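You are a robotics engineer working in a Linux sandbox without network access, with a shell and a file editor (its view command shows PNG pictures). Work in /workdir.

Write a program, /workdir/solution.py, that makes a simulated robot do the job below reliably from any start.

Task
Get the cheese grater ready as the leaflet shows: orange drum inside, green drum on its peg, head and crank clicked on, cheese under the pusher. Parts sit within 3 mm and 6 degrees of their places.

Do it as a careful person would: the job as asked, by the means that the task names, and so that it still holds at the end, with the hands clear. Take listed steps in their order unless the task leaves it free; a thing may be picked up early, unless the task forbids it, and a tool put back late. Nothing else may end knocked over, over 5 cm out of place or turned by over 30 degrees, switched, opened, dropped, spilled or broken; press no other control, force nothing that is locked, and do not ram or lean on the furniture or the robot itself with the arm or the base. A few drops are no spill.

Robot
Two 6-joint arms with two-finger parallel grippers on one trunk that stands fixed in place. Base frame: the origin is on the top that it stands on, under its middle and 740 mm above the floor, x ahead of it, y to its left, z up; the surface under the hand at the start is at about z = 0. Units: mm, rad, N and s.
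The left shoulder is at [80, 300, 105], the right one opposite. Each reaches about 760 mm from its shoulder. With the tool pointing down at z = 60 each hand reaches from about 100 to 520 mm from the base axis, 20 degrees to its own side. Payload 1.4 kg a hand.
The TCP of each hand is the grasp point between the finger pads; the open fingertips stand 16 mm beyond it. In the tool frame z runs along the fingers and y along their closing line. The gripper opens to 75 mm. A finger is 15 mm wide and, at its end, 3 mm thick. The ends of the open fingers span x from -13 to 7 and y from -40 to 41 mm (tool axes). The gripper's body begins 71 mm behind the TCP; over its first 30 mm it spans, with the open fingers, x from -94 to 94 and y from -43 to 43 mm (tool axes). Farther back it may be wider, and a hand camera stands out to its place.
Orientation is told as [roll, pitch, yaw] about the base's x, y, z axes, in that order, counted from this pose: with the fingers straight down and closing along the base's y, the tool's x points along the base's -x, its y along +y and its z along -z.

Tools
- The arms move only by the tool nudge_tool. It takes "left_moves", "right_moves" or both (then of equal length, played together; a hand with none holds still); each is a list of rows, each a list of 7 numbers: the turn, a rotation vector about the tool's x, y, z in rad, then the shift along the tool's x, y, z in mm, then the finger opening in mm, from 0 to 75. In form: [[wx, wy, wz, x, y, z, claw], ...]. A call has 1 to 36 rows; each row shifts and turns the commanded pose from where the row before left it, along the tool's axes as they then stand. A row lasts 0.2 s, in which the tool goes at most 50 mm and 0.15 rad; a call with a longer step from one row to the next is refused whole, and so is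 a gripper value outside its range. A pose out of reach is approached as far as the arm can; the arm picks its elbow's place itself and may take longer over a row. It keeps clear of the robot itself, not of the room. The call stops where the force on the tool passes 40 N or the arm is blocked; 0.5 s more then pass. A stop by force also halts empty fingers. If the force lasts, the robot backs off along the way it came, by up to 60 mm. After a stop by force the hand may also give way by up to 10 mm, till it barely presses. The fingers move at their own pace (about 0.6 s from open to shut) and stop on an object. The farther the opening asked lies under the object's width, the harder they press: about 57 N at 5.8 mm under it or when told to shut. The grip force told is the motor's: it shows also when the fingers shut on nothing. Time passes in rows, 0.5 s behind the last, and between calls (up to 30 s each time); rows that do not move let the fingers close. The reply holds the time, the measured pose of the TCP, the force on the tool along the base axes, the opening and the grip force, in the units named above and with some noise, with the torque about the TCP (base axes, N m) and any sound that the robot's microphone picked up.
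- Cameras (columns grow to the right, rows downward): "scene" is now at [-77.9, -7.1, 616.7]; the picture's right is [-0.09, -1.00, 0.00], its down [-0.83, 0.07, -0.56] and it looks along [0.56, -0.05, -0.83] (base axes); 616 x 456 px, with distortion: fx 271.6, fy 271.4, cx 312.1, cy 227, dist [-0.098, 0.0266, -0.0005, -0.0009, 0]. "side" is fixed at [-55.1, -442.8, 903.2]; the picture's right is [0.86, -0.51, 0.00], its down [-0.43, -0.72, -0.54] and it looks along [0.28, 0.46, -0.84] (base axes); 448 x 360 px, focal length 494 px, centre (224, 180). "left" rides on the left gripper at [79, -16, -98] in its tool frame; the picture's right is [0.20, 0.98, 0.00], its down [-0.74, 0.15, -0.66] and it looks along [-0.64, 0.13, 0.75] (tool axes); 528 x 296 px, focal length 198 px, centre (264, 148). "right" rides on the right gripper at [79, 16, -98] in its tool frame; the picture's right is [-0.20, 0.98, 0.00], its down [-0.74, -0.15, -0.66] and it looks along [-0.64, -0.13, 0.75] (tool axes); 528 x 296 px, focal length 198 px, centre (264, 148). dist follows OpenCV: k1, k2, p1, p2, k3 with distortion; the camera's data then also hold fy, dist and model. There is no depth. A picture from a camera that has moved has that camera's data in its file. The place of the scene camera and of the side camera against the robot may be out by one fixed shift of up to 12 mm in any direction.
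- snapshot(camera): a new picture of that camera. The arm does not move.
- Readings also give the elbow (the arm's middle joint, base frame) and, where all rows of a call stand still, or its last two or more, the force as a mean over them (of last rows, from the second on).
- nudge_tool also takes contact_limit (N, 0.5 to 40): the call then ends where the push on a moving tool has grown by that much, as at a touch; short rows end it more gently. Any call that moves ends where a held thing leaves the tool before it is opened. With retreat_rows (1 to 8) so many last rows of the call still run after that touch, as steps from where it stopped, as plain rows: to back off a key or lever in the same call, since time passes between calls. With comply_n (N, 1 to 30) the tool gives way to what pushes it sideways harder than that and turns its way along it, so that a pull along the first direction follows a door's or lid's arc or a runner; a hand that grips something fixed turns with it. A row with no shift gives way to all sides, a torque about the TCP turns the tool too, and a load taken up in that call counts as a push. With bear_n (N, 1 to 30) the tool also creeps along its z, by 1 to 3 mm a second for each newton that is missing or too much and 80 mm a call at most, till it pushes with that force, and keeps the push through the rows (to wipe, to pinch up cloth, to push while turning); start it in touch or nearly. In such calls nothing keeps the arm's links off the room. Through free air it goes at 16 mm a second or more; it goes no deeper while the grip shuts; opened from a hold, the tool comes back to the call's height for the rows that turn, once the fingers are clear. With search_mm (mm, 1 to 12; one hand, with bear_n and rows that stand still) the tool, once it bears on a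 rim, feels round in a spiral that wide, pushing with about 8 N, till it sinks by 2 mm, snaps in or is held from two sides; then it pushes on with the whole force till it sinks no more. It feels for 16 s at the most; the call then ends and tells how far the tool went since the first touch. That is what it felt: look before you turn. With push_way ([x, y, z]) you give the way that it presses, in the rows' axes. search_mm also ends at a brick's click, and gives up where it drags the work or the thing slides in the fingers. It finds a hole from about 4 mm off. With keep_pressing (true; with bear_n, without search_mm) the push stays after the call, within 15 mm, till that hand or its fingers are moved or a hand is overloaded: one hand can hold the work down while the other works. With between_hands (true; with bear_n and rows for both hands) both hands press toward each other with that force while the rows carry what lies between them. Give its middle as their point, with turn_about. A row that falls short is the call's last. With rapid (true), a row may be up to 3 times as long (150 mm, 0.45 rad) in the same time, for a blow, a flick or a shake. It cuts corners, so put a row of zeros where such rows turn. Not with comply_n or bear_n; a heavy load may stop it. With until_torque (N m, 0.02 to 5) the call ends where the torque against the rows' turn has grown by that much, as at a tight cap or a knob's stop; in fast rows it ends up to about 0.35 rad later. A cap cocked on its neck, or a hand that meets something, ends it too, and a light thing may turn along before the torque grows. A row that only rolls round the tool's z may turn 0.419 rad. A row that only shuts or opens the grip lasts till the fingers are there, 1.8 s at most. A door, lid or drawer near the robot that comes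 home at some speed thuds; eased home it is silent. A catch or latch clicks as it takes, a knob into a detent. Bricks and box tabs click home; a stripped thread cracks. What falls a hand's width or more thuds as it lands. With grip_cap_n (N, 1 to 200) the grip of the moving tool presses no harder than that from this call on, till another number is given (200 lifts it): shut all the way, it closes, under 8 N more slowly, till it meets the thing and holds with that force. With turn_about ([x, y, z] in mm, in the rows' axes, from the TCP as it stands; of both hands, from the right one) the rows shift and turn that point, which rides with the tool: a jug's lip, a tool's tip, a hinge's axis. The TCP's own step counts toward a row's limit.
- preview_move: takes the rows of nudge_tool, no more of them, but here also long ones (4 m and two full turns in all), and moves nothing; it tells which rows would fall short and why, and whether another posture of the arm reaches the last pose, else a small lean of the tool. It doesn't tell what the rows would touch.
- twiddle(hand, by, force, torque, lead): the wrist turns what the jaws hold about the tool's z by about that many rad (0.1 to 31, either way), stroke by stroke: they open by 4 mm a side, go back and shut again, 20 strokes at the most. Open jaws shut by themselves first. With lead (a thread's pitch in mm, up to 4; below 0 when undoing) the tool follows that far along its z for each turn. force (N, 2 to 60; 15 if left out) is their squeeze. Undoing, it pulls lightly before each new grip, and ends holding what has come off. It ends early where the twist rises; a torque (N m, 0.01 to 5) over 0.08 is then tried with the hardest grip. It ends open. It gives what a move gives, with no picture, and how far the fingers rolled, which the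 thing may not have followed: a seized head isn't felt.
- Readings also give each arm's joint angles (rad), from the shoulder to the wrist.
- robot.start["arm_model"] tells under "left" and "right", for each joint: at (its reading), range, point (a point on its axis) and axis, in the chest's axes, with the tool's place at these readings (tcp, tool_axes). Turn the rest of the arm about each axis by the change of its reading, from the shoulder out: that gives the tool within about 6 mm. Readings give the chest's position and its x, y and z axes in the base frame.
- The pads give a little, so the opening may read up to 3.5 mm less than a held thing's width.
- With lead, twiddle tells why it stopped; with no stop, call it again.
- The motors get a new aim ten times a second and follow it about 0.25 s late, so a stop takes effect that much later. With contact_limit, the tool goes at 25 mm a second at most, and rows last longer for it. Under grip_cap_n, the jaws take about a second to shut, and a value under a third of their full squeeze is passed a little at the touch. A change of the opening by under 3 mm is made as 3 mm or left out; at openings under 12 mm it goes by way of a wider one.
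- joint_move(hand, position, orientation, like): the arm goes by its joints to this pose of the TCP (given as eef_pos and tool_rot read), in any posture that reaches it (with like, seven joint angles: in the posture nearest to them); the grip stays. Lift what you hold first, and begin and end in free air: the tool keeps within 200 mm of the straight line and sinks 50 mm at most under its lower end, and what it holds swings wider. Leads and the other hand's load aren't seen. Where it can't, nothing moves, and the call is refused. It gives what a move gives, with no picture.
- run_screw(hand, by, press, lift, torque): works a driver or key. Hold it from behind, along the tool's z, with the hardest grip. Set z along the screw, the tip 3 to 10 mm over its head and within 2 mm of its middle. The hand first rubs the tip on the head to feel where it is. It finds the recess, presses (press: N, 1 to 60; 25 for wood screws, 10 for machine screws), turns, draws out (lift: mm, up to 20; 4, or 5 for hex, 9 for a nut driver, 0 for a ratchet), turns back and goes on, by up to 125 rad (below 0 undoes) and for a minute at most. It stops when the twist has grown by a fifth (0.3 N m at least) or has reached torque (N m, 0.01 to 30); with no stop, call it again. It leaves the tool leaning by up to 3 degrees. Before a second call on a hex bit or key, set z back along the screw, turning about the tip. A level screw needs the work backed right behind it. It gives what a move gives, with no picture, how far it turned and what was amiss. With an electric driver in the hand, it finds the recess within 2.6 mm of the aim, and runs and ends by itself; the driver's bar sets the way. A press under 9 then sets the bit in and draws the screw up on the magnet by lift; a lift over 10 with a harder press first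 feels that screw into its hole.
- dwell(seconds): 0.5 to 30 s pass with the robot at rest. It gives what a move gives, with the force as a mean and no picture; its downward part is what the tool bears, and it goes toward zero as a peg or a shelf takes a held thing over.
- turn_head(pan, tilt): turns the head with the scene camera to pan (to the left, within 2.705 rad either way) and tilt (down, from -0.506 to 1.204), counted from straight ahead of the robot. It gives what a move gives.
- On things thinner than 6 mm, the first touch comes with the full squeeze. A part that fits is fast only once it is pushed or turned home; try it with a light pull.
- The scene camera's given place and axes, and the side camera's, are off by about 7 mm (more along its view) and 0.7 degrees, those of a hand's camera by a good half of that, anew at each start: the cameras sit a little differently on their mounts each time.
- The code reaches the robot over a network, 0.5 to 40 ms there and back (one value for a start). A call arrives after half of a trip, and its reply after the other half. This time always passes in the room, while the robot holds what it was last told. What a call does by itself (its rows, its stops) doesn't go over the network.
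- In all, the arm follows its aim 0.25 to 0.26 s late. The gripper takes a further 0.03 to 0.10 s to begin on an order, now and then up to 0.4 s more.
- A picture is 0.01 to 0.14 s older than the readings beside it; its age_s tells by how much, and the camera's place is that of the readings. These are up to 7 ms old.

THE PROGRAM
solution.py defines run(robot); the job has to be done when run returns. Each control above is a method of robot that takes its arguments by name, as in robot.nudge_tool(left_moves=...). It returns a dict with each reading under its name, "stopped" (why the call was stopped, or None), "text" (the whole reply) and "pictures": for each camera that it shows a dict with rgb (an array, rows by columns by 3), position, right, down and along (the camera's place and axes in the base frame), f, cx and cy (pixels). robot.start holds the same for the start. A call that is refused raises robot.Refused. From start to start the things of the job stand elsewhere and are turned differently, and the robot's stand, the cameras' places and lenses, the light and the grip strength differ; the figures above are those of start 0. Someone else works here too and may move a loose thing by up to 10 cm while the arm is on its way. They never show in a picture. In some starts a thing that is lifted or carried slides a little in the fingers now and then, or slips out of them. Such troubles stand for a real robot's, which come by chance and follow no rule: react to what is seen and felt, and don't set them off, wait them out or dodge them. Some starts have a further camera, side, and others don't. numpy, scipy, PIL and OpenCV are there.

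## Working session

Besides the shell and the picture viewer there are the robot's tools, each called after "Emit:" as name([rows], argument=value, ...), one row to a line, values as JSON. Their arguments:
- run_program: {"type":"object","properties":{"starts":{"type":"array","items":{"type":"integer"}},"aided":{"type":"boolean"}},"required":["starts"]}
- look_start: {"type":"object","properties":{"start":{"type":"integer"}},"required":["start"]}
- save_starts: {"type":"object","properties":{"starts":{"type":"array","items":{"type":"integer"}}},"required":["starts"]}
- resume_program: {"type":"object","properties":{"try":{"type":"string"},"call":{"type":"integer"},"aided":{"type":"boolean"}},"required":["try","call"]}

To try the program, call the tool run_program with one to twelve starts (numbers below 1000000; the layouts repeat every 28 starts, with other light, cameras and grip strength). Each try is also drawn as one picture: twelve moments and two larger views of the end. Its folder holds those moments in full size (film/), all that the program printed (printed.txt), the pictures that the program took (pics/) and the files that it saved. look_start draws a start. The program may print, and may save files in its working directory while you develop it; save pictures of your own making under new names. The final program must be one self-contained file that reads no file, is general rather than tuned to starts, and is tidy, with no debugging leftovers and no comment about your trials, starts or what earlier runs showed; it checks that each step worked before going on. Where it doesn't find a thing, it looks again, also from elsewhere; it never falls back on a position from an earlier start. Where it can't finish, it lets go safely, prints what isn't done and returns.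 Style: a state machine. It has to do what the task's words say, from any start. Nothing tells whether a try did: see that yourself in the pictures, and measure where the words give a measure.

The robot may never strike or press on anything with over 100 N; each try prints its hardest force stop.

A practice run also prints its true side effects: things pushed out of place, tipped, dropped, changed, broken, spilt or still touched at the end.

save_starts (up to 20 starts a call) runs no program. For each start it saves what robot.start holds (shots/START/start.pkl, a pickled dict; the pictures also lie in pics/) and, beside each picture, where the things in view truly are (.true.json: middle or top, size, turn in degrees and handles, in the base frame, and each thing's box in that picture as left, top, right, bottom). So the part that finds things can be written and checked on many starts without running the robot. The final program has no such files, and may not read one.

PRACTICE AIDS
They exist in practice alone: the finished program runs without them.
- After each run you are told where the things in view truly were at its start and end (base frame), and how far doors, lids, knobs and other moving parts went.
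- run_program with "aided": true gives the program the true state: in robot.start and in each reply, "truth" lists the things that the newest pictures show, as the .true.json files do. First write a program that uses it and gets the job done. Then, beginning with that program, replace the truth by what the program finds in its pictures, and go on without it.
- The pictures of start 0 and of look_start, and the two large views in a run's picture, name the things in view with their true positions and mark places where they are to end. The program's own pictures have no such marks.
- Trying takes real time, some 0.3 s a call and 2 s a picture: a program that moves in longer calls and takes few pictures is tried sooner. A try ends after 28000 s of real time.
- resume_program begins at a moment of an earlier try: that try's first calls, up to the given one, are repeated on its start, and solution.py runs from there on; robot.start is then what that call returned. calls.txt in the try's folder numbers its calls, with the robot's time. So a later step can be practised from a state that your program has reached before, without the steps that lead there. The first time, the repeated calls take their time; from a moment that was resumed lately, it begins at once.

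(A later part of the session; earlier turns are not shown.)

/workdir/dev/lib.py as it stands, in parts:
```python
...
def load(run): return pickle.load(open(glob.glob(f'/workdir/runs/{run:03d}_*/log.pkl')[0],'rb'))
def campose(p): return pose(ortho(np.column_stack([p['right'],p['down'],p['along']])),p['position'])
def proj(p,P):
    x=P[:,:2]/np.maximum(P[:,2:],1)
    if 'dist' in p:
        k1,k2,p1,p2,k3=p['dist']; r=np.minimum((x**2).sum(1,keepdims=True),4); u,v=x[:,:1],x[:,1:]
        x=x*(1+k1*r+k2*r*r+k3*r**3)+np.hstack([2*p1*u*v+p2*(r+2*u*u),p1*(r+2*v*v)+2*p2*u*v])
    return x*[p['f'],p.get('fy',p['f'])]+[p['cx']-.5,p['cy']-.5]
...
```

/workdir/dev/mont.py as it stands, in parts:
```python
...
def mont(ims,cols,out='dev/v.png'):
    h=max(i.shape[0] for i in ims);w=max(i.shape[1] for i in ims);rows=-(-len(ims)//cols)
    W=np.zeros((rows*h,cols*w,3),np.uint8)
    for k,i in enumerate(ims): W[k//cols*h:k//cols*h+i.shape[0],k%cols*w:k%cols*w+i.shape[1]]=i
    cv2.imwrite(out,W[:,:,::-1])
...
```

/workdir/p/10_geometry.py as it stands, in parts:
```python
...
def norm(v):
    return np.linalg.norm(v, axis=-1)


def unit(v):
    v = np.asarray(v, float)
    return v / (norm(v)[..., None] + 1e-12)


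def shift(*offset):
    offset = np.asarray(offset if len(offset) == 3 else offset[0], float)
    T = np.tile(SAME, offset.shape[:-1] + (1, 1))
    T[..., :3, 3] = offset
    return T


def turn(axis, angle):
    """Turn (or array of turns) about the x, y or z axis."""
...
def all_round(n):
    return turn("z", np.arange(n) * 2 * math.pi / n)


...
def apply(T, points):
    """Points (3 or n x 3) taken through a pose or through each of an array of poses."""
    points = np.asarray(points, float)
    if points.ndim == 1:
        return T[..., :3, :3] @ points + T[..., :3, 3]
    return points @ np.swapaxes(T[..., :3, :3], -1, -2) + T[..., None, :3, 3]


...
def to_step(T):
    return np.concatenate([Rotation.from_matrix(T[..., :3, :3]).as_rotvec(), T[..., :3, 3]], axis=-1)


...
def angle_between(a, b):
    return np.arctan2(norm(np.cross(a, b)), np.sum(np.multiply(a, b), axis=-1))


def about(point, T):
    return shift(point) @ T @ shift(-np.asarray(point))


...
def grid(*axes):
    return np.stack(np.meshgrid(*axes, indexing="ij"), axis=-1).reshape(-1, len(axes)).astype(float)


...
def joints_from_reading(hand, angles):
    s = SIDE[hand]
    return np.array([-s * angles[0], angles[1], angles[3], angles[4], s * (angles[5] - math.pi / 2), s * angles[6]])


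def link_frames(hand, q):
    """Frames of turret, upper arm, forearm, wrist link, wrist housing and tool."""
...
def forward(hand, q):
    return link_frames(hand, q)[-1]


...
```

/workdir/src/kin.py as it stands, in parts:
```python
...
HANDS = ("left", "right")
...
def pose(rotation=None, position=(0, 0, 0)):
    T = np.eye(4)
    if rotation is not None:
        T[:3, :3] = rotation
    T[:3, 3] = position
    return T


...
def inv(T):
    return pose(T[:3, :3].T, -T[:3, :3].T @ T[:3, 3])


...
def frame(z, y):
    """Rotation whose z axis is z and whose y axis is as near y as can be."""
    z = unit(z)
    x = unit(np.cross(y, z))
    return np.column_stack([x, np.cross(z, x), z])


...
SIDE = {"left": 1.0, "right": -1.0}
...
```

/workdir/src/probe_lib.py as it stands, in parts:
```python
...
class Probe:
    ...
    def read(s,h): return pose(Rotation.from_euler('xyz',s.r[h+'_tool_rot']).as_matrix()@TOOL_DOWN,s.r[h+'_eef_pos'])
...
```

```bash
cd /workdir && cat > p/20_shapes.py <<'EOF'
# ---------------------------------------------------------------- shapes

RED, GREEN, ORANGE, YELLOW, WHITE, GREY, WOOD, BLACK = range(8)


def circle(radius, z, n=32):
    return apply(all_round(n), (radius, 0, z))


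def rectangle(length, width, z, corner=0.0):
    arc = np.linspace(0, 1, 6 if corner else 1)
    return np.array([(sx * (length / 2 - corner) + corner * math.cos(a), sy * (width / 2 - corner) + corner * math.sin(a), z)
                     for k, (sx, sy) in enumerate(((1, 1), (-1, 1), (-1, -1), (1, -1))) for a in (k + arc) * math.pi / 2])


def lathe(profile, colour, T=SAME, n=32):
    return [apply(T, circle(r, z, n)) for r, z in profile], colour


def stack(profile, colour, T=SAME, corner=0.0):
    return [apply(T, rectangle(a, b, z, corner)) for a, b, z in profile], colour


class Mesh:
    """Solids, each lofted through a list of rings, with the edges that can show in a picture."""

    def __init__(self, *lofts):
        vertices, faces, colours = [], [], []
        for rings, colour in lofts:
            n, first, looped = len(rings[0]), len(vertices), np.allclose(rings[0], rings[-1])
            bands = colour if isinstance(colour, list) else [colour] * (len(rings) - 1)
            count = len(rings) - looped
            vertices += list(np.concatenate(rings[:count]))
            for k, band in enumerate(bands):
                low, high = first + k * n, first + (k + 1) % count * n
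                for i in range(n):
                    j = (i + 1) % n
                    faces += [(low + i, low + j, high + j), (low + i, high + j, high + i)]
                    colours += [band, band]
            last = len(vertices) - n
            for i in range(1, 1 if looped else n - 1):
                faces += [(first, first + i + 1, first + i), (last, last + i, last + i + 1)]
                colours += [bands[0], bands[-1]]
        self.vertices, self.faces, self.colours = np.array(vertices), np.array(faces), np.array(colours)
        self.corners = self.vertices[self.faces]
        cross = np.cross(self.corners[:, 1] - self.corners[:, 0], self.corners[:, 2] - self.corners[:, 0])
        self.areas, self.normals = norm(cross) / 2, unit(cross)
        self.offsets = (self.normals * self.corners[:, 0]).sum(1)
        owner = {(f[i], f[(i + 1) % 3]): k for k, f in enumerate(faces) for i in range(3)}
        edges = np.array([(a, b, k, owner[b, a]) for (a, b), k in owner.items() if a < b])
        bend = (self.normals[edges[:, 2]] * self.normals[edges[:, 3]]).sum(1)
        painted = self.colours[edges[:, 2]] != self.colours[edges[:, 3]]
        keep = (bend < 0.999) | painted
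        self.edges, self.sharp = edges[keep], ((bend < 0.5) | painted)[keep]
        self.centre = (self.vertices.min(0) + self.vertices.max(0)) / 2
        self.radius = norm(self.vertices - self.centre).max()

    def facing(self, eye):
        return self.normals @ eye > self.offsets

    def edge_samples(self, eye, spacing):
        """Points along the outlines and creases seen from eye, their directions and faces, and which are outline."""
        front = self.facing(eye)
        f0, f1 = front[self.edges[:, 2]], front[self.edges[:, 3]]
        use = (f0 != f1) | (f0 & self.sharp)
        edges = np.where(f0[use, None], self.edges[use], self.edges[use][:, [1, 0, 3, 2]])
        a, b = self.vertices[edges[:, 0]], self.vertices[edges[:, 1]]
        arcs = angle_between(a - eye, b - eye) + 1e-9
        ends = np.cumsum(arcs)
        marks = np.arange(spacing / 2, arcs.sum() - 1e-6, spacing)
        k = np.searchsorted(ends, marks)
        points = b[k] + (a - b)[k] * ((ends[k] - marks) / arcs[k])[:, None]
        return points, unit(b - a)[k], edges[k, 2], (f0 != f1)[use][k]

    def surface_samples(self, n):
        """Points spread evenly over the surface, and their faces."""
        faces = np.searchsorted(np.cumsum(self.areas), (np.arange(n) + 0.5) / n * self.areas.sum())
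        shares = np.random.default_rng(0).dirichlet(np.ones(3), n)
        return (self.corners[faces] * shares[:, :, None]).sum(1), faces

    def hides(self, eye, points):
        """Which points lie behind the mesh as seen from eye."""
        rays, middle = points - eye, self.centre - eye
        near = (norm(np.cross(unit(rays), middle)) < self.radius) & (norm(rays) > norm(middle) - self.radius)
        if near.any():
            a, b, c = np.swapaxes(self.corners[self.facing(eye)] - eye, 0, 1)
            planes = np.stack([np.cross(b, c), np.cross(c, a), np.cross(a, b)])
            shares = np.float32(planes / ((planes[0] * a).sum(1)[:, None] - 1e-9)) @ np.float32(rays[near].T)
            near[near] = ((shares.min(0) > 0) & (shares.sum(0) > 1 + 1.2 / norm(rays[near]))).any(0)
        return near


class Prism:
    """Obstacle: an upright rounded rectangle that may taper or be hollow."""

    def __init__(self, length, width, low, high, T=SAME, corner=0.0, taper=0.0, wall=0.0):
        self.pose = T @ shift(0, 0, (low + high) / 2)
        self.half = np.array([length / 2 - corner, width / 2 - corner, (high - low) / 2])
        self.corner, self.taper, self.wall = corner, taper, wall

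    def distance(self, T, points):
        x, y, z = apply(inv(T @ self.pose), points).T
        side = self.beyond(abs(x) - self.half[0], abs(y) - self.half[1]) - self.corner
        side -= self.taper * np.clip(z, -self.half[2], self.half[2])
        if self.wall:
            side = abs(side + self.wall / 2) - self.wall / 2
        return self.beyond(side, abs(z) - self.half[2])

    @staticmethod
    def beyond(a, b):
        return np.where((a > 0) & (b > 0), np.sqrt(a * a + b * b), np.maximum(a, b))


def cylinder(radius, low, high, T=SAME, **more):
    return Prism(2 * radius, 2 * radius, low, high, T, radius, **more)


# ---------------------------------------------------------------- the robot's own shape

OPEN = 75.0
CAMERA = {hand: shift(78.66, -16.29 * s, -97.9 - 0.5 * s) @ turn("z", (90 - 11.71 * s) * DEG) @ turn("x", -41.05 * DEG)
          for hand, s in SIDE.items()}
# A finger's sections along the tool's z: z, least x, most x, thickness, set-back of its inner face.
FINGER = np.array([(-73, -90.5, 6, 18.4, 5), (-61, -90.5, 6, 18.4, 5), (-55, -67.8, 6.8, 21.1, 2.8), (-40, -49, 8.2, 15.2, 1.4),
                   (-20, -33.1, 8, 7.4, 0.6), (0, -14.2, 7.5, 4.4, -0.7), (16, -2.8, 4.7, 3, 0.2)])


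def gripper_mesh(opening):
    fingers = [([rectangle(b - a, t, z) + ((a + b) / 2, s * ((opening + t) / 2 + back), 0) for z, a, b, t, back in FINGER], BLACK)
               for s in (1, -1)]
    return Mesh(*fingers, stack([(92, 86, -92), (92, 86, -70)], BLACK, shift(-44, 0, 0)),
                lathe([(33, -195), (33, -92)], BLACK, shift(-44, 0, 0), 12))


def ball_row(a, b, n):
    return np.linspace(a, b, n)


def finger_balls():
    balls = []
    for z, n in ((14, 2), (7, 3), (-1, 3), (-11, 3), (-22, 4), (-35, 4), (-49, 4), (-66, 5)):
        low, high, thick, back = (np.interp(z, FINGER[:, 0], FINGER[:, k]) for k in range(1, 5))
        r = thick / 2
        balls += [(x, back + r, z, r + (14 - z) / 25) for x in np.linspace(low + r, high - r, n)]
    return np.array(balls)


FINGER_BALLS = finger_balls()
PALM_BALLS = np.vstack([np.c_[grid((-78, -44, -10), (-30, 0, 30), (-85,)), np.full(9, 19)],
                        ball_row((-44, 0, -120, 38), (-44, 0, -180, 38), 3)])
ARM_BALLS = {1: np.vstack([ball_row((0, 0, 70, 42), (0, 0, 200, 42), 4), (0, 0, 10, 52), (0, 0, 258, 52)]),
             2: np.vstack([ball_row((70, 0, 60, 38), (240, 0, 60, 42), 5), (15, 0, 52, 52)]),
             3: np.array([(40, 0, -38, 38), (68, 0, -74, 42)], float)}


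def hand_balls(hand, opening):
    """Balls (x, y, z, radius) that cover the gripper and its camera, in the tool's frame."""
    finger = FINGER_BALLS + (0, opening / 2, 0, 0)
    camera = apply(CAMERA[hand], (0, 0, -10))
    return np.vstack([finger, finger * (1, -1, 1, 1), PALM_BALLS, ball_row((0, 0, -115, 16), (*camera, 21), 4)])


def robot_balls(hand, q, in_tool):
    """Centres and radii of the balls that cover an arm; those of the upper arm come first, those in the tool last."""
    frames = link_frames(hand, q)
    groups = {**ARM_BALLS, 5: in_tool}
    return (np.concatenate([apply(frames[link], balls[:, :3]) for link, balls in groups.items()], axis=-2),
            np.concatenate([balls[:, 3] for balls in groups.values()]))


# ---------------------------------------------------------------- the grater's parts

Grip = namedtuple("Grip", "pose width opening cost")


def grips(point, closing, width, tilts, way=-Z, pad=6.0, gap=11.0, cost=0.0):
    """Tool poses that pinch a part at a point: coming along `way`, tilted about the closing line, either way round."""
    found = []
    for y in (unit(closing), -unit(closing)):
        T = shift(point)
        T[:3, :3] = np.column_stack([unit(np.cross(y, way)), y, np.cross(unit(np.cross(y, way)), y)])
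        found += [Grip(T @ turn("y", tilt * DEG) @ shift(0, 0, -pad), width, min(OPEN, width + 2 * gap), cost) for tilt in tilts]
    return found


class Shape:
    """A part as cameras and planner know it: its twins (turns that leave it the same), rests and grips."""

    def __init__(self, mesh, prisms, twins=SAME[None], rests=(SAME,), holds=(), weight=0.0):
        self.mesh, self.prisms, self.twins, self.weight = mesh, prisms, twins, weight
        self.round = len(twins) > 4 and np.allclose(twins[:, 2, 2], 1)
        self.rests = [self.laid(R) for R in rests]
        self.points = self.spread(np.vstack([mesh.vertices, mesh.surface_samples(300)[0]]), 48)
        self.grips = [grip for grip in holds if self.fits(grip)]

    def laid(self, R):
        """The part turned by R, its middle over the origin and its lowest point on z = 0."""
        return shift(*-apply(R, self.mesh.centre)[:2], -apply(R, self.mesh.vertices)[:, 2].min()) @ R

    def spread(self, points, n):
        chosen, gaps = [], norm(points - self.mesh.centre)
        for _ in range(n):
            chosen.append(points[gaps.argmax()])
            gaps = np.minimum(gaps, norm(points - chosen[-1]))
        return np.array(chosen)

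    def fits(self, grip):
        balls = hand_balls("left", grip.opening)
        return (self.distance(SAME, apply(grip.pose, balls[:, :3])) - balls[:, 3]).min() > 3

    def distance(self, T, points):
        return np.min([prism.distance(T, points) for prism in self.prisms], axis=0)

    def twin_near(self, T, other):
        """Of the poses that look the same as T, the one nearest to another pose."""
        if self.round:
            D = inv(T) @ other
            return T @ turn("z", math.atan2(D[1, 0] - D[0, 1], D[0, 0] + D[1, 1]))
        twins = T @ self.twins
        return twins[(twins[:, :3, :3] * other[:3, :3]).sum((1, 2)).argmax()]

    def mismatch(self, T, other):
        """How far the middle is off and by what angle the part is turned."""
        return (norm(apply(T, self.mesh.centre) - apply(other, self.mesh.centre)),
                norm(to_step(inv(self.twin_near(T, other)) @ other)[:3]))


BOARD_TOP, PLATE_TOP, POST_TOP, HOPPER_TOP = 12.0, 17.5, 85.4, 141.0
POST, PEG, RING = shift(40.1, -35.3, 0), shift(35.2, 53.1, 0), shift(-48.3, -35.4, 0)
HOPPER, BARREL = shift(7.2, 0, 0), shift(0, 0, 59.2) @ turn("y", math.pi / 2)


def stand_shape():
    mesh = Mesh(stack([(200, 180, 0), (200, 180, PLATE_TOP - 2), (196, 176, PLATE_TOP)], RED, corner=25),
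                lathe([(29.6, PLATE_TOP + 0.05), (24.1, POST_TOP)], RED, POST),
                stack([(29.5, 17.6, POST_TOP + 0.05), (29.5, 17.6, 108)], WHITE, POST),
                lathe([(22.5, PLATE_TOP + 0.05), (22.5, 32.5), (18.5, 40.5)], WHITE, PEG))
    prisms = [Prism(200, 180, 0, PLATE_TOP + 2, corner=25), cylinder(27.5, 0, POST_TOP, POST, taper=-0.081),
              Prism(30, 18, POST_TOP, 108, POST), cylinder(22.5, 0, 40.5, PEG)]
    holds = [grip for T in all_round(24)[:12] for grip in grips(apply(POST, (0, 0, 74)), T[:3, 0], 50, [0], gap=12.5)]
    return Shape(mesh, prisms, holds=holds, weight=13.0)


def head_shape():
    def saddle(length, width, z=None, side=1):
        ys = np.linspace(-width / 2, width / 2, 7)
        return np.array([(7.2 + s * length / 2, s * y, 59.2 + side * math.sqrt(31.8 ** 2 - y * y) if z is None else z)
                         for s in (1, -1) for y in ys])

    hopper = [saddle(51.1, 44.9), saddle(51.1, 44.9, HOPPER_TOP), saddle(46.1, 39.9, HOPPER_TOP), saddle(46.1, 39.9)]
    foot = [saddle(44, 33.7, 0), saddle(44, 33.7, side=-1), saddle(31, 19, side=-1), saddle(31, 19, 0)]
    barrel = [(8.3, 43), (8.3, 38), (27.9, 38), (27.9, -40), (30, -43), (32, -43), (32, 43), (8.3, 43)]
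    mesh = Mesh((hopper + hopper[:1], RED), (foot + foot[:1], RED), lathe(barrel, RED, BARREL))
    prisms = [Prism(44, 34, 0, 40, HOPPER), cylinder(32, -43, 43, BARREL), Prism(51.1, 44.9, 80, HOPPER_TOP, HOPPER, wall=2.5)]
    tilts = range(-100, 101, 10)
    holds = grips((7.2, 0, 120), Y, 44.9, tilts, pad=2) + grips((7.2, 0, 120), X, 51.1, tilts, pad=2)
    rests = [SAME, turn("y", 90 * DEG), turn("y", -90 * DEG), turn("x", 87 * DEG), turn("x", -87 * DEG), turn("x", math.pi)]
    return Shape(mesh, prisms, rests=rests, holds=holds, weight=1.5)


def drum_shape(colour):
    profile = [(23.4, 85), (23.4, 0), (29, 0), (29, 15.5), (27.2, 15.5), (27.2, 90.2), (27.3, 92.6), (7.8, 92.6), (7.8, 105.5)]
    mesh = Mesh(lathe(profile, [GREY] + [colour] * 3 + [GREY] + [colour] * 3),
                lathe([(5.7, 105.55), (5.7, 119.6), (4.3, 121)], WHITE, n=12))
    tilts = range(-100, 101, 10)
    holds = grips((0, 0, 76), Y, 54.4, tilts)[:len(tilts)] + grips((0, 0, 55), Y, 54.4, tilts)[:len(tilts)]
    if colour == ORANGE:
        holds += grips((0, 0, 5), Y, 58, (-65, -58, -52, -45, 45, 52, 58, 65), Z, pad=8, cost=0.3)[:8]
    return Shape(mesh, [cylinder(28.5, 0, 92.6), cylinder(7.8, 92.6, 121)], all_round(24), [SAME, turn("x", 91 * DEG)],
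                 holds, weight=0.9)


def cup_shape():
    mesh = Mesh(lathe([(35.8, 0), (44.5, 58), (41.7, 58), (33, 3)], WHITE))
    prisms = [cylinder(40.2, 0, 58, taper=0.15, wall=3), cylinder(36, 0, 3)]
    holds = grips((41.2, 0, 45), (1, 0, -0.15), 2.9, range(-60, 61, 15), gap=13)
    return Shape(mesh, prisms, all_round(24), [SAME, turn("x", 81.4 * DEG), turn("x", math.pi)], holds, weight=0.5)


def pusher_shape():
    mesh = Mesh(stack([(42.8, 37.8, 0), (42.8, 37.8, 54.9), (52, 46, 54.9), (52, 46, 64)], WHITE))
    tilts = range(-100, 101, 10)
    holds = grips((0, 0, 59), Y, 46, tilts, pad=4) + grips((0, 0, 59), X, 52, tilts, pad=4)
    rests = [SAME, turn("x", 85.5 * DEG), turn("y", 85 * DEG), turn("x", math.pi)]
    return Shape(mesh, [Prism(43, 38, 0, 55), Prism(52, 46, 55, 64)], all_round(2), rests, holds, weight=0.5)


def crank_shape():
    knob = shift(65.3, 0, 0)
    mesh = Mesh(lathe([(13, 0), (13, 19.3)], WHITE, n=24), stack([(66, 16.9, 0), (66, 16.9, 6.9)], WHITE, shift(42, 0, 0)),
                lathe([(7.8, 6.95), (10.8, 12), (10.8, 41), (7.8, 46)], RED, knob, 16))
    prisms = [cylinder(13, 0, 19.3), Prism(75, 17, 0, 7, shift(37.5, 0, 0)), cylinder(11, 0, 46, knob)]
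    holds = grips((0, 0, 11.5), Y, 26, range(-40, 41, 10), pad=9) + grips((0, 0, 11.5), X, 26, range(-70, 71, 10), pad=9)
    holds += [grip for y in (X, Y) for grip in grips((65.3, 0, 28), y, 21.6, range(-90, 91, 15), pad=9, cost=1.0)]
    return Shape(mesh, prisms, rests=[SAME, turn("x", 90 * DEG), turn("x", -90 * DEG)], holds=holds, weight=0.3)


def cheese_shape():
    twins = np.tile(SAME, (24, 1, 1))
    twins[:, :3, :3] = Rotation.create_group("O").as_matrix()
    return Shape(Mesh(stack([(36, 36, 0), (36, 36, 36)], YELLOW)), [Prism(36, 36, 0, 36)], about((0, 0, 18), twins),
                 holds=grips((0, 0, 30), Y, 36, range(-40, 41, 10), pad=10)[:9], weight=0.5)


def leaflet_shape():
    slope = shift(0, -96, 0) @ turn("x", 58 * DEG) @ shift(0, 156, 0)
    return Shape(Mesh(stack([(420, 312, -4), (420, 312, 0)], GREY, slope)), [Prism(440, 330, -170, 8, slope)])


SHAPES = {"board": Shape(Mesh(stack([(720, 280, 0), (720, 280, BOARD_TOP)], WOOD)), [Prism(720, 280, -20, BOARD_TOP)], all_round(2)),
          "leaflet": leaflet_shape(), "stand": stand_shape(), "head": head_shape(), "green drum": drum_shape(GREEN),
          "orange drum": drum_shape(ORANGE), "cheese": cheese_shape(), "cup": cup_shape(), "crank": crank_shape(),
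          "pusher": pusher_shape()}

# Where each part belongs, in the leaflet's order: on which part, its pose there, the way out (in that part's axes),
# how far it slides in, how far short of its place it is let go, and the push that seats it.
Seat = namedtuple("Seat", "host pose out depth short push")
SEATS = {"cup": Seat("stand", RING @ shift(0, 0, PLATE_TOP), Z, 5, 0, 2),
         "green drum": Seat("stand", PEG @ shift(0, 0, PLATE_TOP), Z, 23, 0, 3),
         "head": Seat("stand", POST @ shift(0, 0, POST_TOP) @ inv(HOPPER), Z, 23, 0, 28),
         "orange drum": Seat("head", BARREL @ shift(0, 0, -57), -X, 107, 0, 3),
         "crank": Seat("head", BARREL @ shift(0, 0, 48.5), X, 16, 0, 28),
         "cheese": Seat("head", HOPPER @ shift(0, 0, 86.4), Z, 55, 20, 0),
         "pusher": Seat("head", HOPPER @ shift(0, 0, 122.4), Z, 19, 3, 0)}


EOF
cat > dev/plib.py <<'EOF'
import pickle,glob,sys,time,json,os
for _f in sorted(glob.glob('/workdir/p/[0-8]*.py')): exec(compile(open(_f).read(),_f,'exec'))
from mont import mont,lab
np.set_printoptions(precision=2,suppress=True,linewidth=170)
EOF
cat > dev/t.py <<'EOF'
import time; t0=time.time()
from plib import *
print(time.time()-t0,{n:len(s.grips) for n,s in SHAPES.items()})
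import lib
ims=[]
for s,c in ((2,'scene'),(6,'scene'),(8,'scene'),(14,'scene'),(22,'side'),(4,'scene')):
    st=pickle.load(open(f'shots/{s}/start.pkl','rb')); p=st['pictures'][c]; im=(255*(p['rgb']/255.)**.6).astype(np.uint8); C=inv(lib.campose(p))
    for h in HANDS[1:]:
        P,r=robot_balls(h,joints_from_reading(h,st[h+'_joint angles']),hand_balls(h,75)); P=apply(C,P); uv=lib.proj(p,P)
        for (a,b),rr in zip(uv,r*p['f']/P[:,2]): cv2.circle(im,(int(a),int(b)),int(rr),(0,255,255),1)
    for t in json.load(open(glob.glob(f'shots/{s}/pics/*{c}.true.json')[0]))['things']:
        if 'leaflet' in t['name']:
            T=shift(*t['centre'][:2],0)@turn('z',t['yaw']*DEG); uv=lib.proj(p,apply(C@T,SHAPES['leaflet'].mesh.vertices[4:])); cv2.polylines(im,[uv.round().astype(int)],True,(255,0,255))
    for z,x in ((0,0),(90,0),(300,-60),(500,-120)):
        a,b=lib.proj(p,apply(C,[[x,0,z]]))[0]; cv2.circle(im,(int(a),int(b)),2,(255,0,0),-1)
    ims.append(cv2.getRectSubPix(im,(530,456),(im.shape[1]/2-.5+20,227.5)))
mont(ims,3)
EOF
OMP_NUM_THREADS=1 python3 dev/t.py
```

```text
0.6124541759490967 {'board': 0, 'leaflet': 0, 'stand': 24, 'head': 77, 'green drum': 42, 'orange drum': 50, 'cheese': 9, 'cup': 8, 'crank': 68, 'pusher': 84}
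```

View /workdir/dev/v.png

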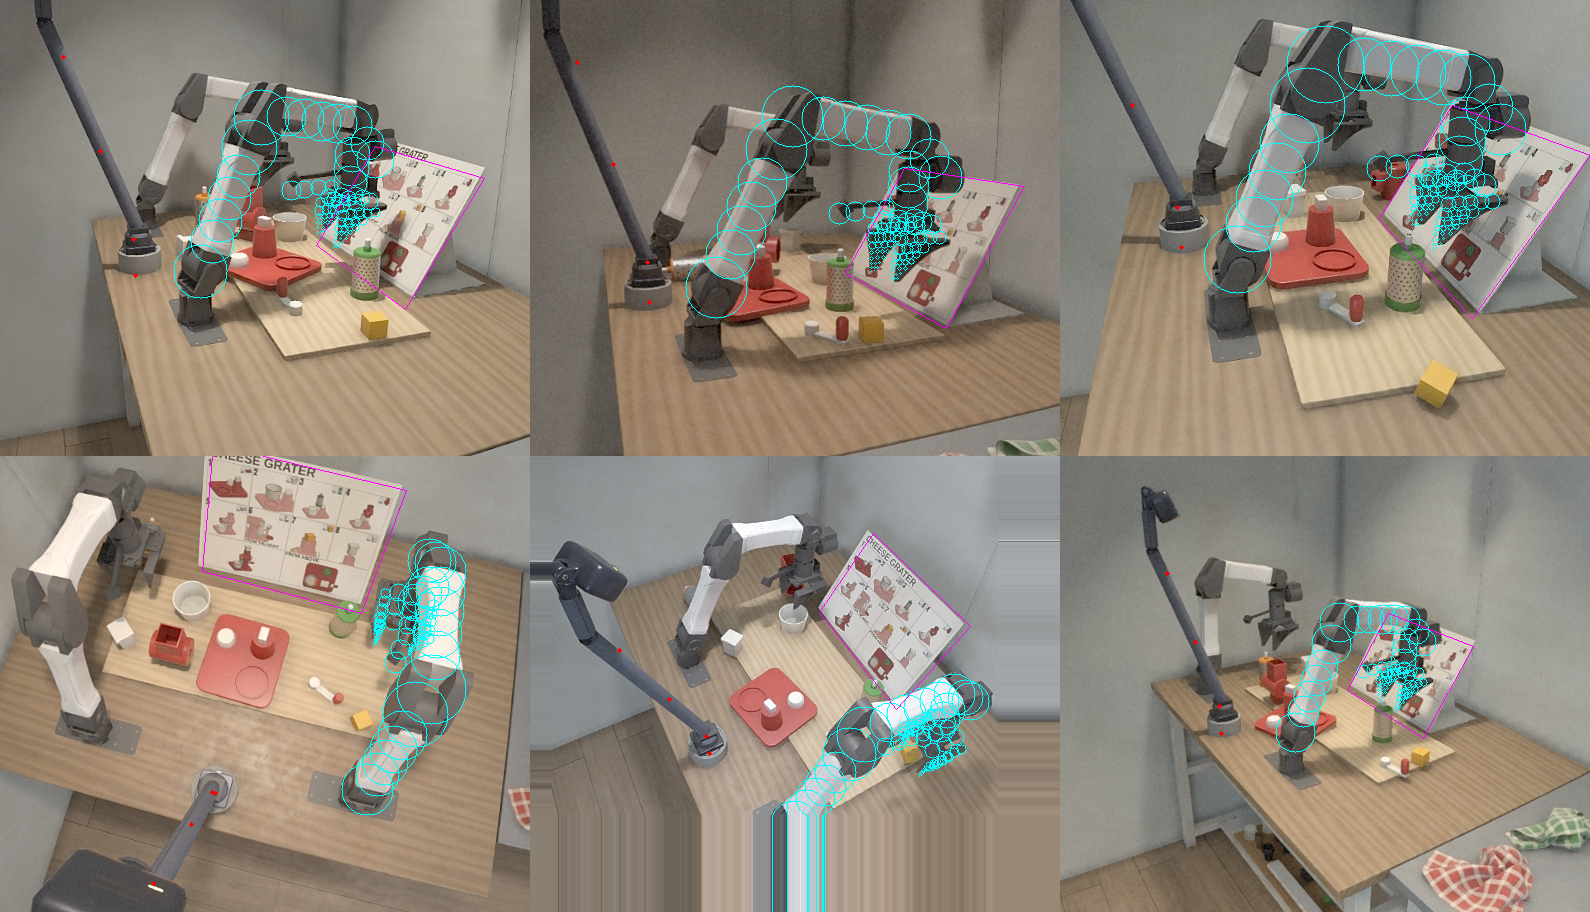

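```bash
cd /workdir && sed -i 's/ball_row((0, 0, -115, 16), (\*camera, 21), 4)/ball_row((0, 0, -128, 18), (*camera, 21), 4)/; s/(68, 0, -74, 42)/(66, 0, -70, 44)/' p/20_shapes.py && cat > dev/t.py <<'EOF'
from plib import *
rng=np.random.default_rng(1)
G=np.c_[grid(np.arange(90,571,40),np.arange(-540,541,40)),np.full(13*28,40)]
wt=np.where((abs(G[:,1])<420)&(G[:,0]<480),1,.6)
h='left'; gm=gripper_mesh(75.); hb=hand_balls(h,75)
def safe(Q):
    P,r=robot_balls(h,Q,hb); P=P[...,5:,:]; r=r[5:]
    d=np.min([P[...,2]-195,450-P[...,1],P[...,1]-10,650-P[...,0],P[...,0]+150,-(P[...,0]-410)*.848+P[...,2]*.53,np.hypot(P[...,0]+20,P[...,1])-90],0)-r
    F=link_frames(h,Q); U=apply(F[1],ARM_BALLS[1][:,:3]); s=(norm(P[:,9:,None]-U[:,None])-r[9:,None]-ARM_BALLS[1][:,3]).min((1,2))-40
    return np.minimum(d.min(-1),s)
def info(q):
    T=forward(h,q); C=T@CAMERA[h]; P=apply(inv(C),G); u,v=(P[:,:2]/np.maximum(P[:,2:],1)*197.5).T; eye=C[:3,3]
    ok=(abs(u)<245)&(abs(v)<130)&(P[:,2]>0)&~((v>-50)&(abs(u)<65+(v+50)*.85))
    d=G-eye; L=norm(d); d=d/L[:,None]; ok&=d[:,2]<-.5
    B,r=robot_balls(h,q,hb[:0]); B=np.vstack([B[:6],[[60,300,40],[60,-300,60]]])-eye
    t=d@B.T; ok&=~((norm(np.cross(d[:,None],B))<55)&(t>0)&(t<L[:,None])).any(1)
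    return (np.eye(3)-d[:,:,None]*d[:,None])*(ok*(400/L)**2)[:,None,None]
mir=np.arange(len(G)).reshape(13,28)[:,::-1].ravel(); S=np.diag([1,-1,1.])
def score(I,Q):
    A=sum(I); A=A+S@A[mir]@S; e=np.linalg.eigvalsh(A)
    return -((1/(e+.15)).sum(1)*wt).mean()+.25*min(np.std(Q[:,5]),.9)+.25*min(np.std(Q[:,4]),.4)
Q=rng.uniform([-1.3,-.9,.7,.2,-.9,-1.9],[.9,.8,2.2,1.45,.9,1.9],(20000,6)); Q=Q[safe(Q)>0][:1500]; print(len(Q)); I=[info(q) for q in Q]
K=5; sel=list(range(K))
for it in range(2):
  for k in range(K):
    sel[k]=max(range(len(Q)),key=lambda j:score([I[i] for i in sel[:k]+[j]+sel[k+1:]],Q[sel[:k]+[j]+sel[k+1:]]))
q=Q[sel]; I=[I[i] for i in sel]; best=score(I,q); print(best)
for it in range(6000):
    k=it%K; c=q.copy(); c[k]=np.clip(c[k]+rng.normal(size=6)*.06,[-1.3,-.9,.7,.2,-.9,-1.9],[.9,.8,2.2,1.45,.9,1.9]).round(2)
    if safe(c[k:k+1])[0]<0: continue
    J=list(I); J[k]=info(c[k]); s=score(J,c)
    if s>best: best,q,I=s,c,J
import itertools
home=np.array([0,-.1,1.3,1.4,0,0])
def L(o):
    s=np.vstack([home,q[list(o)]]); return sum(np.abs(a-b).max()+.05*max(0,-safe(np.linspace(a,b,20)).min()) for a,b in zip(s,s[1:]))
q=q[list(min(itertools.permutations(range(K)),key=L))]
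print(best,q.round(2).tolist()); s=np.vstack([home,q]); print([safe(np.linspace(a,b,20)).min().round() for a,b in zip(s,s[1:])])
for a in q: C=forward(h,a)@CAMERA[h]; print(C[:3,3],C[:3,2])
n=sum(np.trace(i,axis1=1,axis2=2)>0 for i in I); print((n+n[mir]).reshape(13,28)[::-1,::-1])
for s in range(28):
    st=pickle.load(open(f'shots/{s}/start.pkl','rb'))
    if any(abs(st[h+'_eef_pos'][0]-398)+abs(abs(st[h+'_eef_pos'][1])-295)>25 for h in HANDS): print(s,*[(st[h+'_eef_pos'],st[h+'_tool_rot']) for h in HANDS])
EOF
OMP_NUM_THREADS=1 python3 dev/t.py
```

```text
1500
-3.906994962543044
-2.954498504673547 [[0.27, 0.16, 1.56, 1.4, -0.73, 1.64], [-0.63, 0.14, 0.73, 1.18, -0.26, -1.52], [-0.2, -0.09, 1.03, 1.07, -0.29, -1.57], [-0.15, -0.58, 1.45, 1.44, 0.2, -1.59], [-0.26, -0.46, 1.78, 1.45, 0.6, -1.7]]
[np.float64(4.0), np.float64(4.0), np.float64(9.0), np.float64(6.0), np.float64(6.0)]
[422.83 259.69 345.34] [-0.14 -0.07 -0.99]
[399.12 176.66 471.5 ] [-0.01 -0.99 -0.11]
[382.7  334.69 472.  ] [ 0.37 -0.92 -0.11]
[179.22 417.49 441.14] [ 0.64 -0.59 -0.49]
[237.94 398.01 404.29] [ 0.36 -0.22 -0.91]
[[2 3 3 3 5 4 3 3 3 2 2 1 1 2 2 1 1 2 2 3 3 3 4 5 3 3 3 2]
 [2 2 2 2 3 4 4 3 3 2 2 2 2 2 2 2 2 2 2 3 3 4 4 3 2 2 2 2]
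 [2 2 2 2 3 3 3 3 3 2 2 2 2 2 2 2 2 2 2 3 3 3 3 3 2 2 2 2]
 [2 2 2 2 3 3 3 3 3 3 2 2 3 2 2 3 2 2 3 3 3 3 3 3 2 2 2 2]
 [2 2 2 2 3 3 3 3 3 2 3 2 2 3 3 2 2 3 2 3 3 3 3 3 2 2 2 2]
 [2 2 2 2 3 3 3 3 3 2 3 3 2 3 3 2 3 3 2 3 3 3 3 3 2 2 2 2]
 [2 2 2 2 3 3 3 3 3 3 2 3 2 3 3 2 3 2 3 3 3 3 3 3 2 2 2 2]
 [2 2 2 1 3 3 3 3 3 3 3 3 3 2 2 3 3 3 3 3 3 3 3 3 1 2 2 2]
 [2 2 2 2 3 3 3 3 3 3 3 3 2 2 2 2 3 3 3 3 3 3 3 3 2 2 2 2]
 [2 2 2 2 4 3 3 3 3 3 4 3 2 2 2 2 3 4 3 3 3 3 3 4 2 2 2 2]
 [1 2 2 2 3 3 3 3 3 3 4 3 3 2 2 3 3 4 3 3 3 3 3 3 2 2 2 1]
 [1 2 2 2 2 3 2 2 3 3 3 3 3 3 3 3 3 3 3 3 2 2 3 2 2 2 2 1]
 [1 2 2 2 2 1 2 2 1 2 2 3 3 3 3 3 3 2 2 1 2 2 1 2 2 2 2 1]]
2 ([398.2, 294.8, 116.7], [-0.011, 0.007, 0.0]) ([387.3, -220.3, 122.1], [0.007, 0.03, 0.012])
4 ([306.3, 295.6, 130.1], [-0.014, 0.002, -0.014]) ([397.7, -295.0, 122.7], [0.009, 0.023, -0.003])
19 ([397.7, 294.6, 126.1], [-0.01, 0.009, 0.003]) ([198.3, -527.6, 123.8], [-0.007, -0.008, -0.003])
25 ([388.9, 219.7, 129.0], [-0.012, 0.003, -0.001]) ([397.9, -294.8, 128.1], [0.009, 0.009, -0.002])
```

```bash
cd /workdir && python3 - <<'EOF'
s=open('dev/t.py').read()
s=s.replace("&~((v>-50)&(abs(u)<65+(v+50)*.85))","&~MK[np.clip(v+148,0,295).astype(int),np.clip(u+264,0,527).astype(int)]")
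s=s.replace("def safe(Q):","""MK=np.zeros((296,528),np.uint8); gm=gripper_mesh(14.); P=apply(inv(CAMERA[h]),gm.vertices); uv=(P[:,:2]/np.maximum(P[:,2:],8)*197.5+[264,148]).astype(np.int32)
for f in gm.faces: cv2.fillConvexPoly(MK,uv[f],1)
MK=cv2.dilate(MK,np.ones((17,17)))>0; print(MK.mean())
def safe(Q):""")
s=s.replace("K=5","K=7").replace("(400/L)**2","(400/L)**1").replace("e+.15","e+.3").replace("d[:,2]<-.5","d[:,2]<-.45")
s=s.replace("1,.6)","1,.6)*np.where((abs(G[:,1])<260)&(G[:,0]<420),1.6,1)").replace("-(P[...,0]-410)","-(P[...,0]-420)")
s=s.replace("def L(o):\n    s=np.vstack([home,q[list(o)]]); return sum(np.abs(a-b).max()+.05*max(0,-safe(np.linspace(a,b,20)).min()) for a,b in zip(s,s[1:]))","s=np.vstack([q,home]); DD=np.array([[np.abs(a-b).max()+.05*max(0,-safe(np.linspace(a,b,20)).min()) for a in s] for b in s])\ndef L(o): return DD[(K,)+o[:-1],o].sum()")
open('dev/survey_opt.py','w').write(s)
EOF
OMP_NUM_THREADS=1 python3 dev/survey_opt.py | head -26
```

```text
0.1859707719082719
1500
-1.0363772191928986
-0.7736636231841061 [[0.25, 0.27, 1.43, 1.45, -0.69, 1.54], [-1.17, -0.35, 1.42, 1.45, -0.22, 0.96], [0.04, -0.68, 1.81, 1.45, 0.27, -1.16], [-0.47, -0.65, 1.44, 1.45, 0.4, -1.26], [-0.12, -0.56, 2.07, 1.41, 0.54, -1.73], [-0.47, 0.22, 0.89, 1.04, -0.51, -1.9], [-0.35, 0.35, 0.7, 1.13, -0.48, -1.9]]
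[np.float64(2.0), np.float64(-4.0), np.float64(0.0), np.float64(1.0), np.float64(0.0), np.float64(0.0), np.float64(3.0)]
[436.41 253.52 339.26] [-0.12 -0.01 -0.99]
[  1.11 126.29 395.52] [ 0.67 -0.49 -0.55]
[110.24 422.33 340.93] [ 0.8  -0.28 -0.53]
[147.22 400.85 430.95] [ 0.71 -0.62 -0.32]
[214.91 423.34 337.22] [ 0.22 -0.2  -0.95]
[489.47 163.44 440.24] [-0.21 -0.94 -0.25]
[521.17 212.86 437.95] [-0.08 -0.96 -0.28]
[[ 4  5  5  5  5  5  6  6  6  6  6  4  4  3  3  4  4  6  6  6  6  6  5  5  5  5  5  4]
 [ 4  5  5  5  6  5  6  6  7  7  7  6  4  4  4  4  6  7  7  7  6  6  5  6  5  5  5  4]
 [ 4  4  4  5  7  6  6  6  7  7  7  6  6  4  4  6  6  7  7  7  6  6  6  7  5  4  4  4]
 [ 4  4  4  4  6  5  5  7  7  7  7  6  6  6  6  6  6  7  7  7  7  5  5  6  4  4  4  4]
 [ 4  4  4  5  5  6  7  7  6  7  7  6  7  9  9  7  6  7  7  6  7  7  6  5  5  4  4  4]
 [ 3  4  5  5  6  7  7  6  6  7  7  7  8 10 10  8  7  7  7  6  6  7  7  6  5  5  4  3]
 [ 3  3  5  5  4  5  7  6  7  7  7  8  9 10 10  9  8  7  7  7  6  7  5  4  5  5  3  3]
 [ 3  4  5  5  4  5  7  8  8  8  8  8  9 10 10  9  8  8  8  8  8  7  5  4  5  5  4  3]
 [ 2  4  4  5  4  4  6  8  9  8  9  9  9 10 10  9  9  9  8  9  8  6  4  4  5  4  4  2]
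 [ 3  3  4  4  5  5  6  7  8  8  9  9  9 10 10  9  9  9  8  8  7  6  5  5  4  4  3  3]
 [ 3  3  4  4  4  7  6  6  7  7  8  9 10 10 10 10  9  8  7  7  6  6  7  4  4  4  3  3]
 [ 3  3  3  4  4  7  7  6  6  7  6  6  8  8  8  8  6  6  7  6  6  7  7  4  4  3  3  3]
 [ 2  3  3  3  3  2  3  5  5  6  6  7  7  5  5  7  7  6  6  5  5  3  2  3  3  3  3  2]]
2 ([398.2, 294.8, 116.7], [-0.011, 0.007, 0.0]) ([387.3, -220.3, 122.1], [0.007, 0.03, 0.012])
```

```bash
cd /workdir && sed -n '/^def run/,$p' runs/010_start18/solution.py; head -c 2500 runs/010_start18/printed.txt; sed -n '/^def run/,$p' runs/011_start18/solution.py | head -20
```

```text
def run(robot):
    p=Probe(robot); p.free=lambda *a:True; data=[]
    try:
        for h in HANDS:
            q=p.q(h); q[1]-=.35; p.follow(h,[forward(h,p.q(h)+(q-p.q(h))*t) for t in np.linspace(0,1,7)[1:]])
        for h,q0 in (('right',np.array([-.2,-.2,1.5,1.1,.7,1.5])),('left',np.array([.1,.35,.9,1.3,-.3,-.5]))):
            p.goq(h,q0); q=q0.copy()
            def rec(): data.append((h,q.copy(),p.q(h),inverse(h,p.read(h))[0],p.r[h+'_ft_force']))
            rec(); p.call('dwell',seconds=3); rec()
            for d in [.005]*9+[-.005]*12+[.03,.002,.002,0,-.04,-.002,-.002]:
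                q+=d; p.follow(h,[forward(h,q)]); rec()
            p.call('dwell',seconds=5); rec()
            for d,n in ((.1,10),(-.1,10),(.1,3),(-.1,3)):
                a=q.copy(); q+=d*np.array([1,-1,1,1,1,1])*.7; p.follow(h,[forward(h,a+(q-a)*t) for t in np.linspace(0,1,n+1)[1:]]); rec()
    finally: pickle.dump(data,open('log.pkl','wb'))
REFUSED nudge_tool row 1 steps farther than a row can; nothing moved
def run(robot):
    p=Probe(robot); p.free=lambda *a:True; data=[]; rng=np.random.default_rng(0)
    DB=np.array([.004,.011,.005,.009,.008,.007])
    try:
        for h in HANDS:
            q=p.q(h); q[1]-=.35; p.follow(h,[forward(h,p.q(h)+(q-p.q(h))*t) for t in np.linspace(0,1,7)[1:]])
        for h,q0 in (('right',np.array([-.2,-.2,1.5,1.1,.7,1.5])),('left',np.array([-.3,.15,1.1,1.3,-.5,1.2]))):
            p.goq(h,q0); T0=forward(h,q0)
            p.call('joint_move',hand=h,position=T0[:3,3].tolist(),orientation=rpy(T0).tolist())
            for k in range(30):
                T=T0@pose(rot(rng.normal(size=3)*.03),rng.normal(size=3)*10); q=inverse(h,T)[0]; a=inverse(h,p.cmd[h])[0]; mode=k%5
                path=[a+(q-a)*t for t in np.linspace(0,1,5)[1:]]; sg=np.sign(q-p.q(h)); errs=[]
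                def go(path):
                    p.follow(h,[forward(h,x) for x in path]); errs.append(np.r_[p.read(h)[:3,3]-T[:3,3],p.q(h)-q])
                alt=np.array([1,1,-1,1,1,1])
                if mode==0: go(path)
                if mode==1: go([x+sg*DB for x in path])
                if mode==2: go(path+[q+alt*DB*m*(-1)**i for i,m in enumerate(np.linspace(3,.5,12))]+[q])
                if mode==3: go(path+[q+alt*DB*m*(-1)**(i//2) for i,m in enumerate(np.linspace(2.5,.5,20))]+[q])
                if mode==4: go(path+[q+alt*.01*m*(-1)**i for i,m in enumerate(np.linspace(4,.5,24))]+[q])
```

```bash
cd /workdir && cat > dev/t.py <<'EOF'
from plib import *
for run in ('010_start18','010_start13'):
    D=pickle.load(open(f'runs/{run}/log.pkl','rb')); q0=D[0][1]
    for h,c,q,q2,F in D[:34]: print(((c-q0)*1000).round()[0],(((q+q2)/2-q0)*1000).round())
EOF
OMP_NUM_THREADS=1 python3 dev/t.py | pr -2 -t -w 120
```

```text
0.0 [  4.  10. -10.  11.  -7.  -8.]			    0.0 [  6.	5.   1.	  3. -14. -11.]
0.0 [ 4. 10. -9. 11. -7. -7.]				    0.0 [  7.	4.   2.	  2. -15. -12.]
5.0 [ 6. 10. -4.  9. -4.  0.]				    5.0 [10.  5.  2.  2. -7. -6.]
10.0 [10. 10.  1. 11.  3.  5.]				    10.0 [ 9.  6.  6.  4.  2. -0.]
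15.0 [ 8. 11. 11. 13. 10. 12.]				    15.0 [15. 13. 10.  7.  1.  6.]
20.0 [15. 13. 12. 16. 10. 16.]				    20.0 [23. 14. 17.  8.  7.  6.]
25.0 [19. 25. 16. 28. 22. 26.]				    25.0 [24. 18. 27. 11. 18. 13.]
30.0 [25. 27. 20. 28. 23. 26.]				    30.0 [32. 21. 29. 16. 17. 18.]
35.0 [33. 27. 36. 27. 23. 27.]				    35.0 [36. 29. 32. 26. 25. 25.]
40.0 [38. 34. 36. 36. 28. 38.]				    40.0 [40. 36. 38. 38. 28. 33.]
45.0 [41. 42. 37. 41. 37. 44.]				    45.0 [44. 38. 41. 40. 35. 34.]
40.0 [38. 41. 38. 38. 36. 40.]				    40.0 [41. 39. 43. 41. 35. 36.]
35.0 [39. 41. 36. 38. 35. 38.]				    35.0 [38. 39. 42. 38. 35. 35.]
30.0 [36. 41. 34. 37. 32. 39.]				    30.0 [36. 39. 36. 32. 34. 32.]
25.0 [31. 38. 33. 30. 28. 29.]				    25.0 [34. 33. 35. 26. 25. 28.]
20.0 [24. 30. 29. 25. 28. 20.]				    20.0 [25. 30. 30. 22. 25. 25.]
15.0 [20. 24. 22. 24. 22. 20.]				    15.0 [18. 27. 21. 22. 19. 24.]
10.0 [16. 20. 18. 19. 14. 16.]				    10.0 [13. 24. 12. 21. 18. 20.]
5.0 [11. 16.  9. 11. 13.  5.]				    5.0 [11. 18.  6. 11.  9.  9.]
0.0 [ 5. 12.  7. 11.  6.  3.]				    0.0 [ 5. 12.  1. 12.  5.  8.]
-5.0 [-1.  8. -3.  8.  4.  4.]				    -5.0 [-4.  8. -1.  4.  1.  4.]
-10.0 [-10.  -2.  -3.	1.  -2.	  0.]			    -10.0 [-6.	3. -6. -2. -7. -4.]
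-15.0 [-17.  -7.  -4.  -2.  -3.	 -5.]			    -15.0 [-15.	 -1. -12.  -5.	-7.  -9.]
15.0 [12.  6. 14.  8. 14. 14.]				    15.0 [17.  6.  7.  0.  7.  0.]
17.0 [13.  5. 21.  7. 14. 14.]				    17.0 [17. 13. 11. 10.  7.  6.]
19.0 [13. 10. 22.  7. 14. 14.]				    19.0 [19. 15. 17. 13.  8. 11.]
19.0 [13. 11. 22.  8. 14. 14.]				    19.0 [20. 15. 16. 15.  8. 11.]
-21.0 [-24.  -2. -17. -10.  -8. -14.]			    -21.0 [-18.	 -8. -15.  -6. -14. -15.]
-23.0 [-25.  -5. -17. -10.  -9. -13.]			    -23.0 [-17. -11. -20.  -9. -23. -14.]
-25.0 [-25. -12. -17. -15. -17. -18.]			    -25.0 [-20. -13. -23. -14. -23. -20.]
-25.0 [-25. -14. -19. -17. -18. -18.]			    -25.0 [-20. -13. -23. -15. -23. -20.]
45.0 [ 40. -82.	 31.  41.  36.	41.]			    45.0 [ 43. -86.  39.  34.  32.  36.]
-25.0 [-20. -30. -14. -22. -16. -20.]			    -25.0 [-22. -30. -15. -17. -17. -20.]
45.0 [ 41. -85.	 30.  44.  35.	43.]			    45.0 [ 41. -79.  22.  45.  37.  37.]
```

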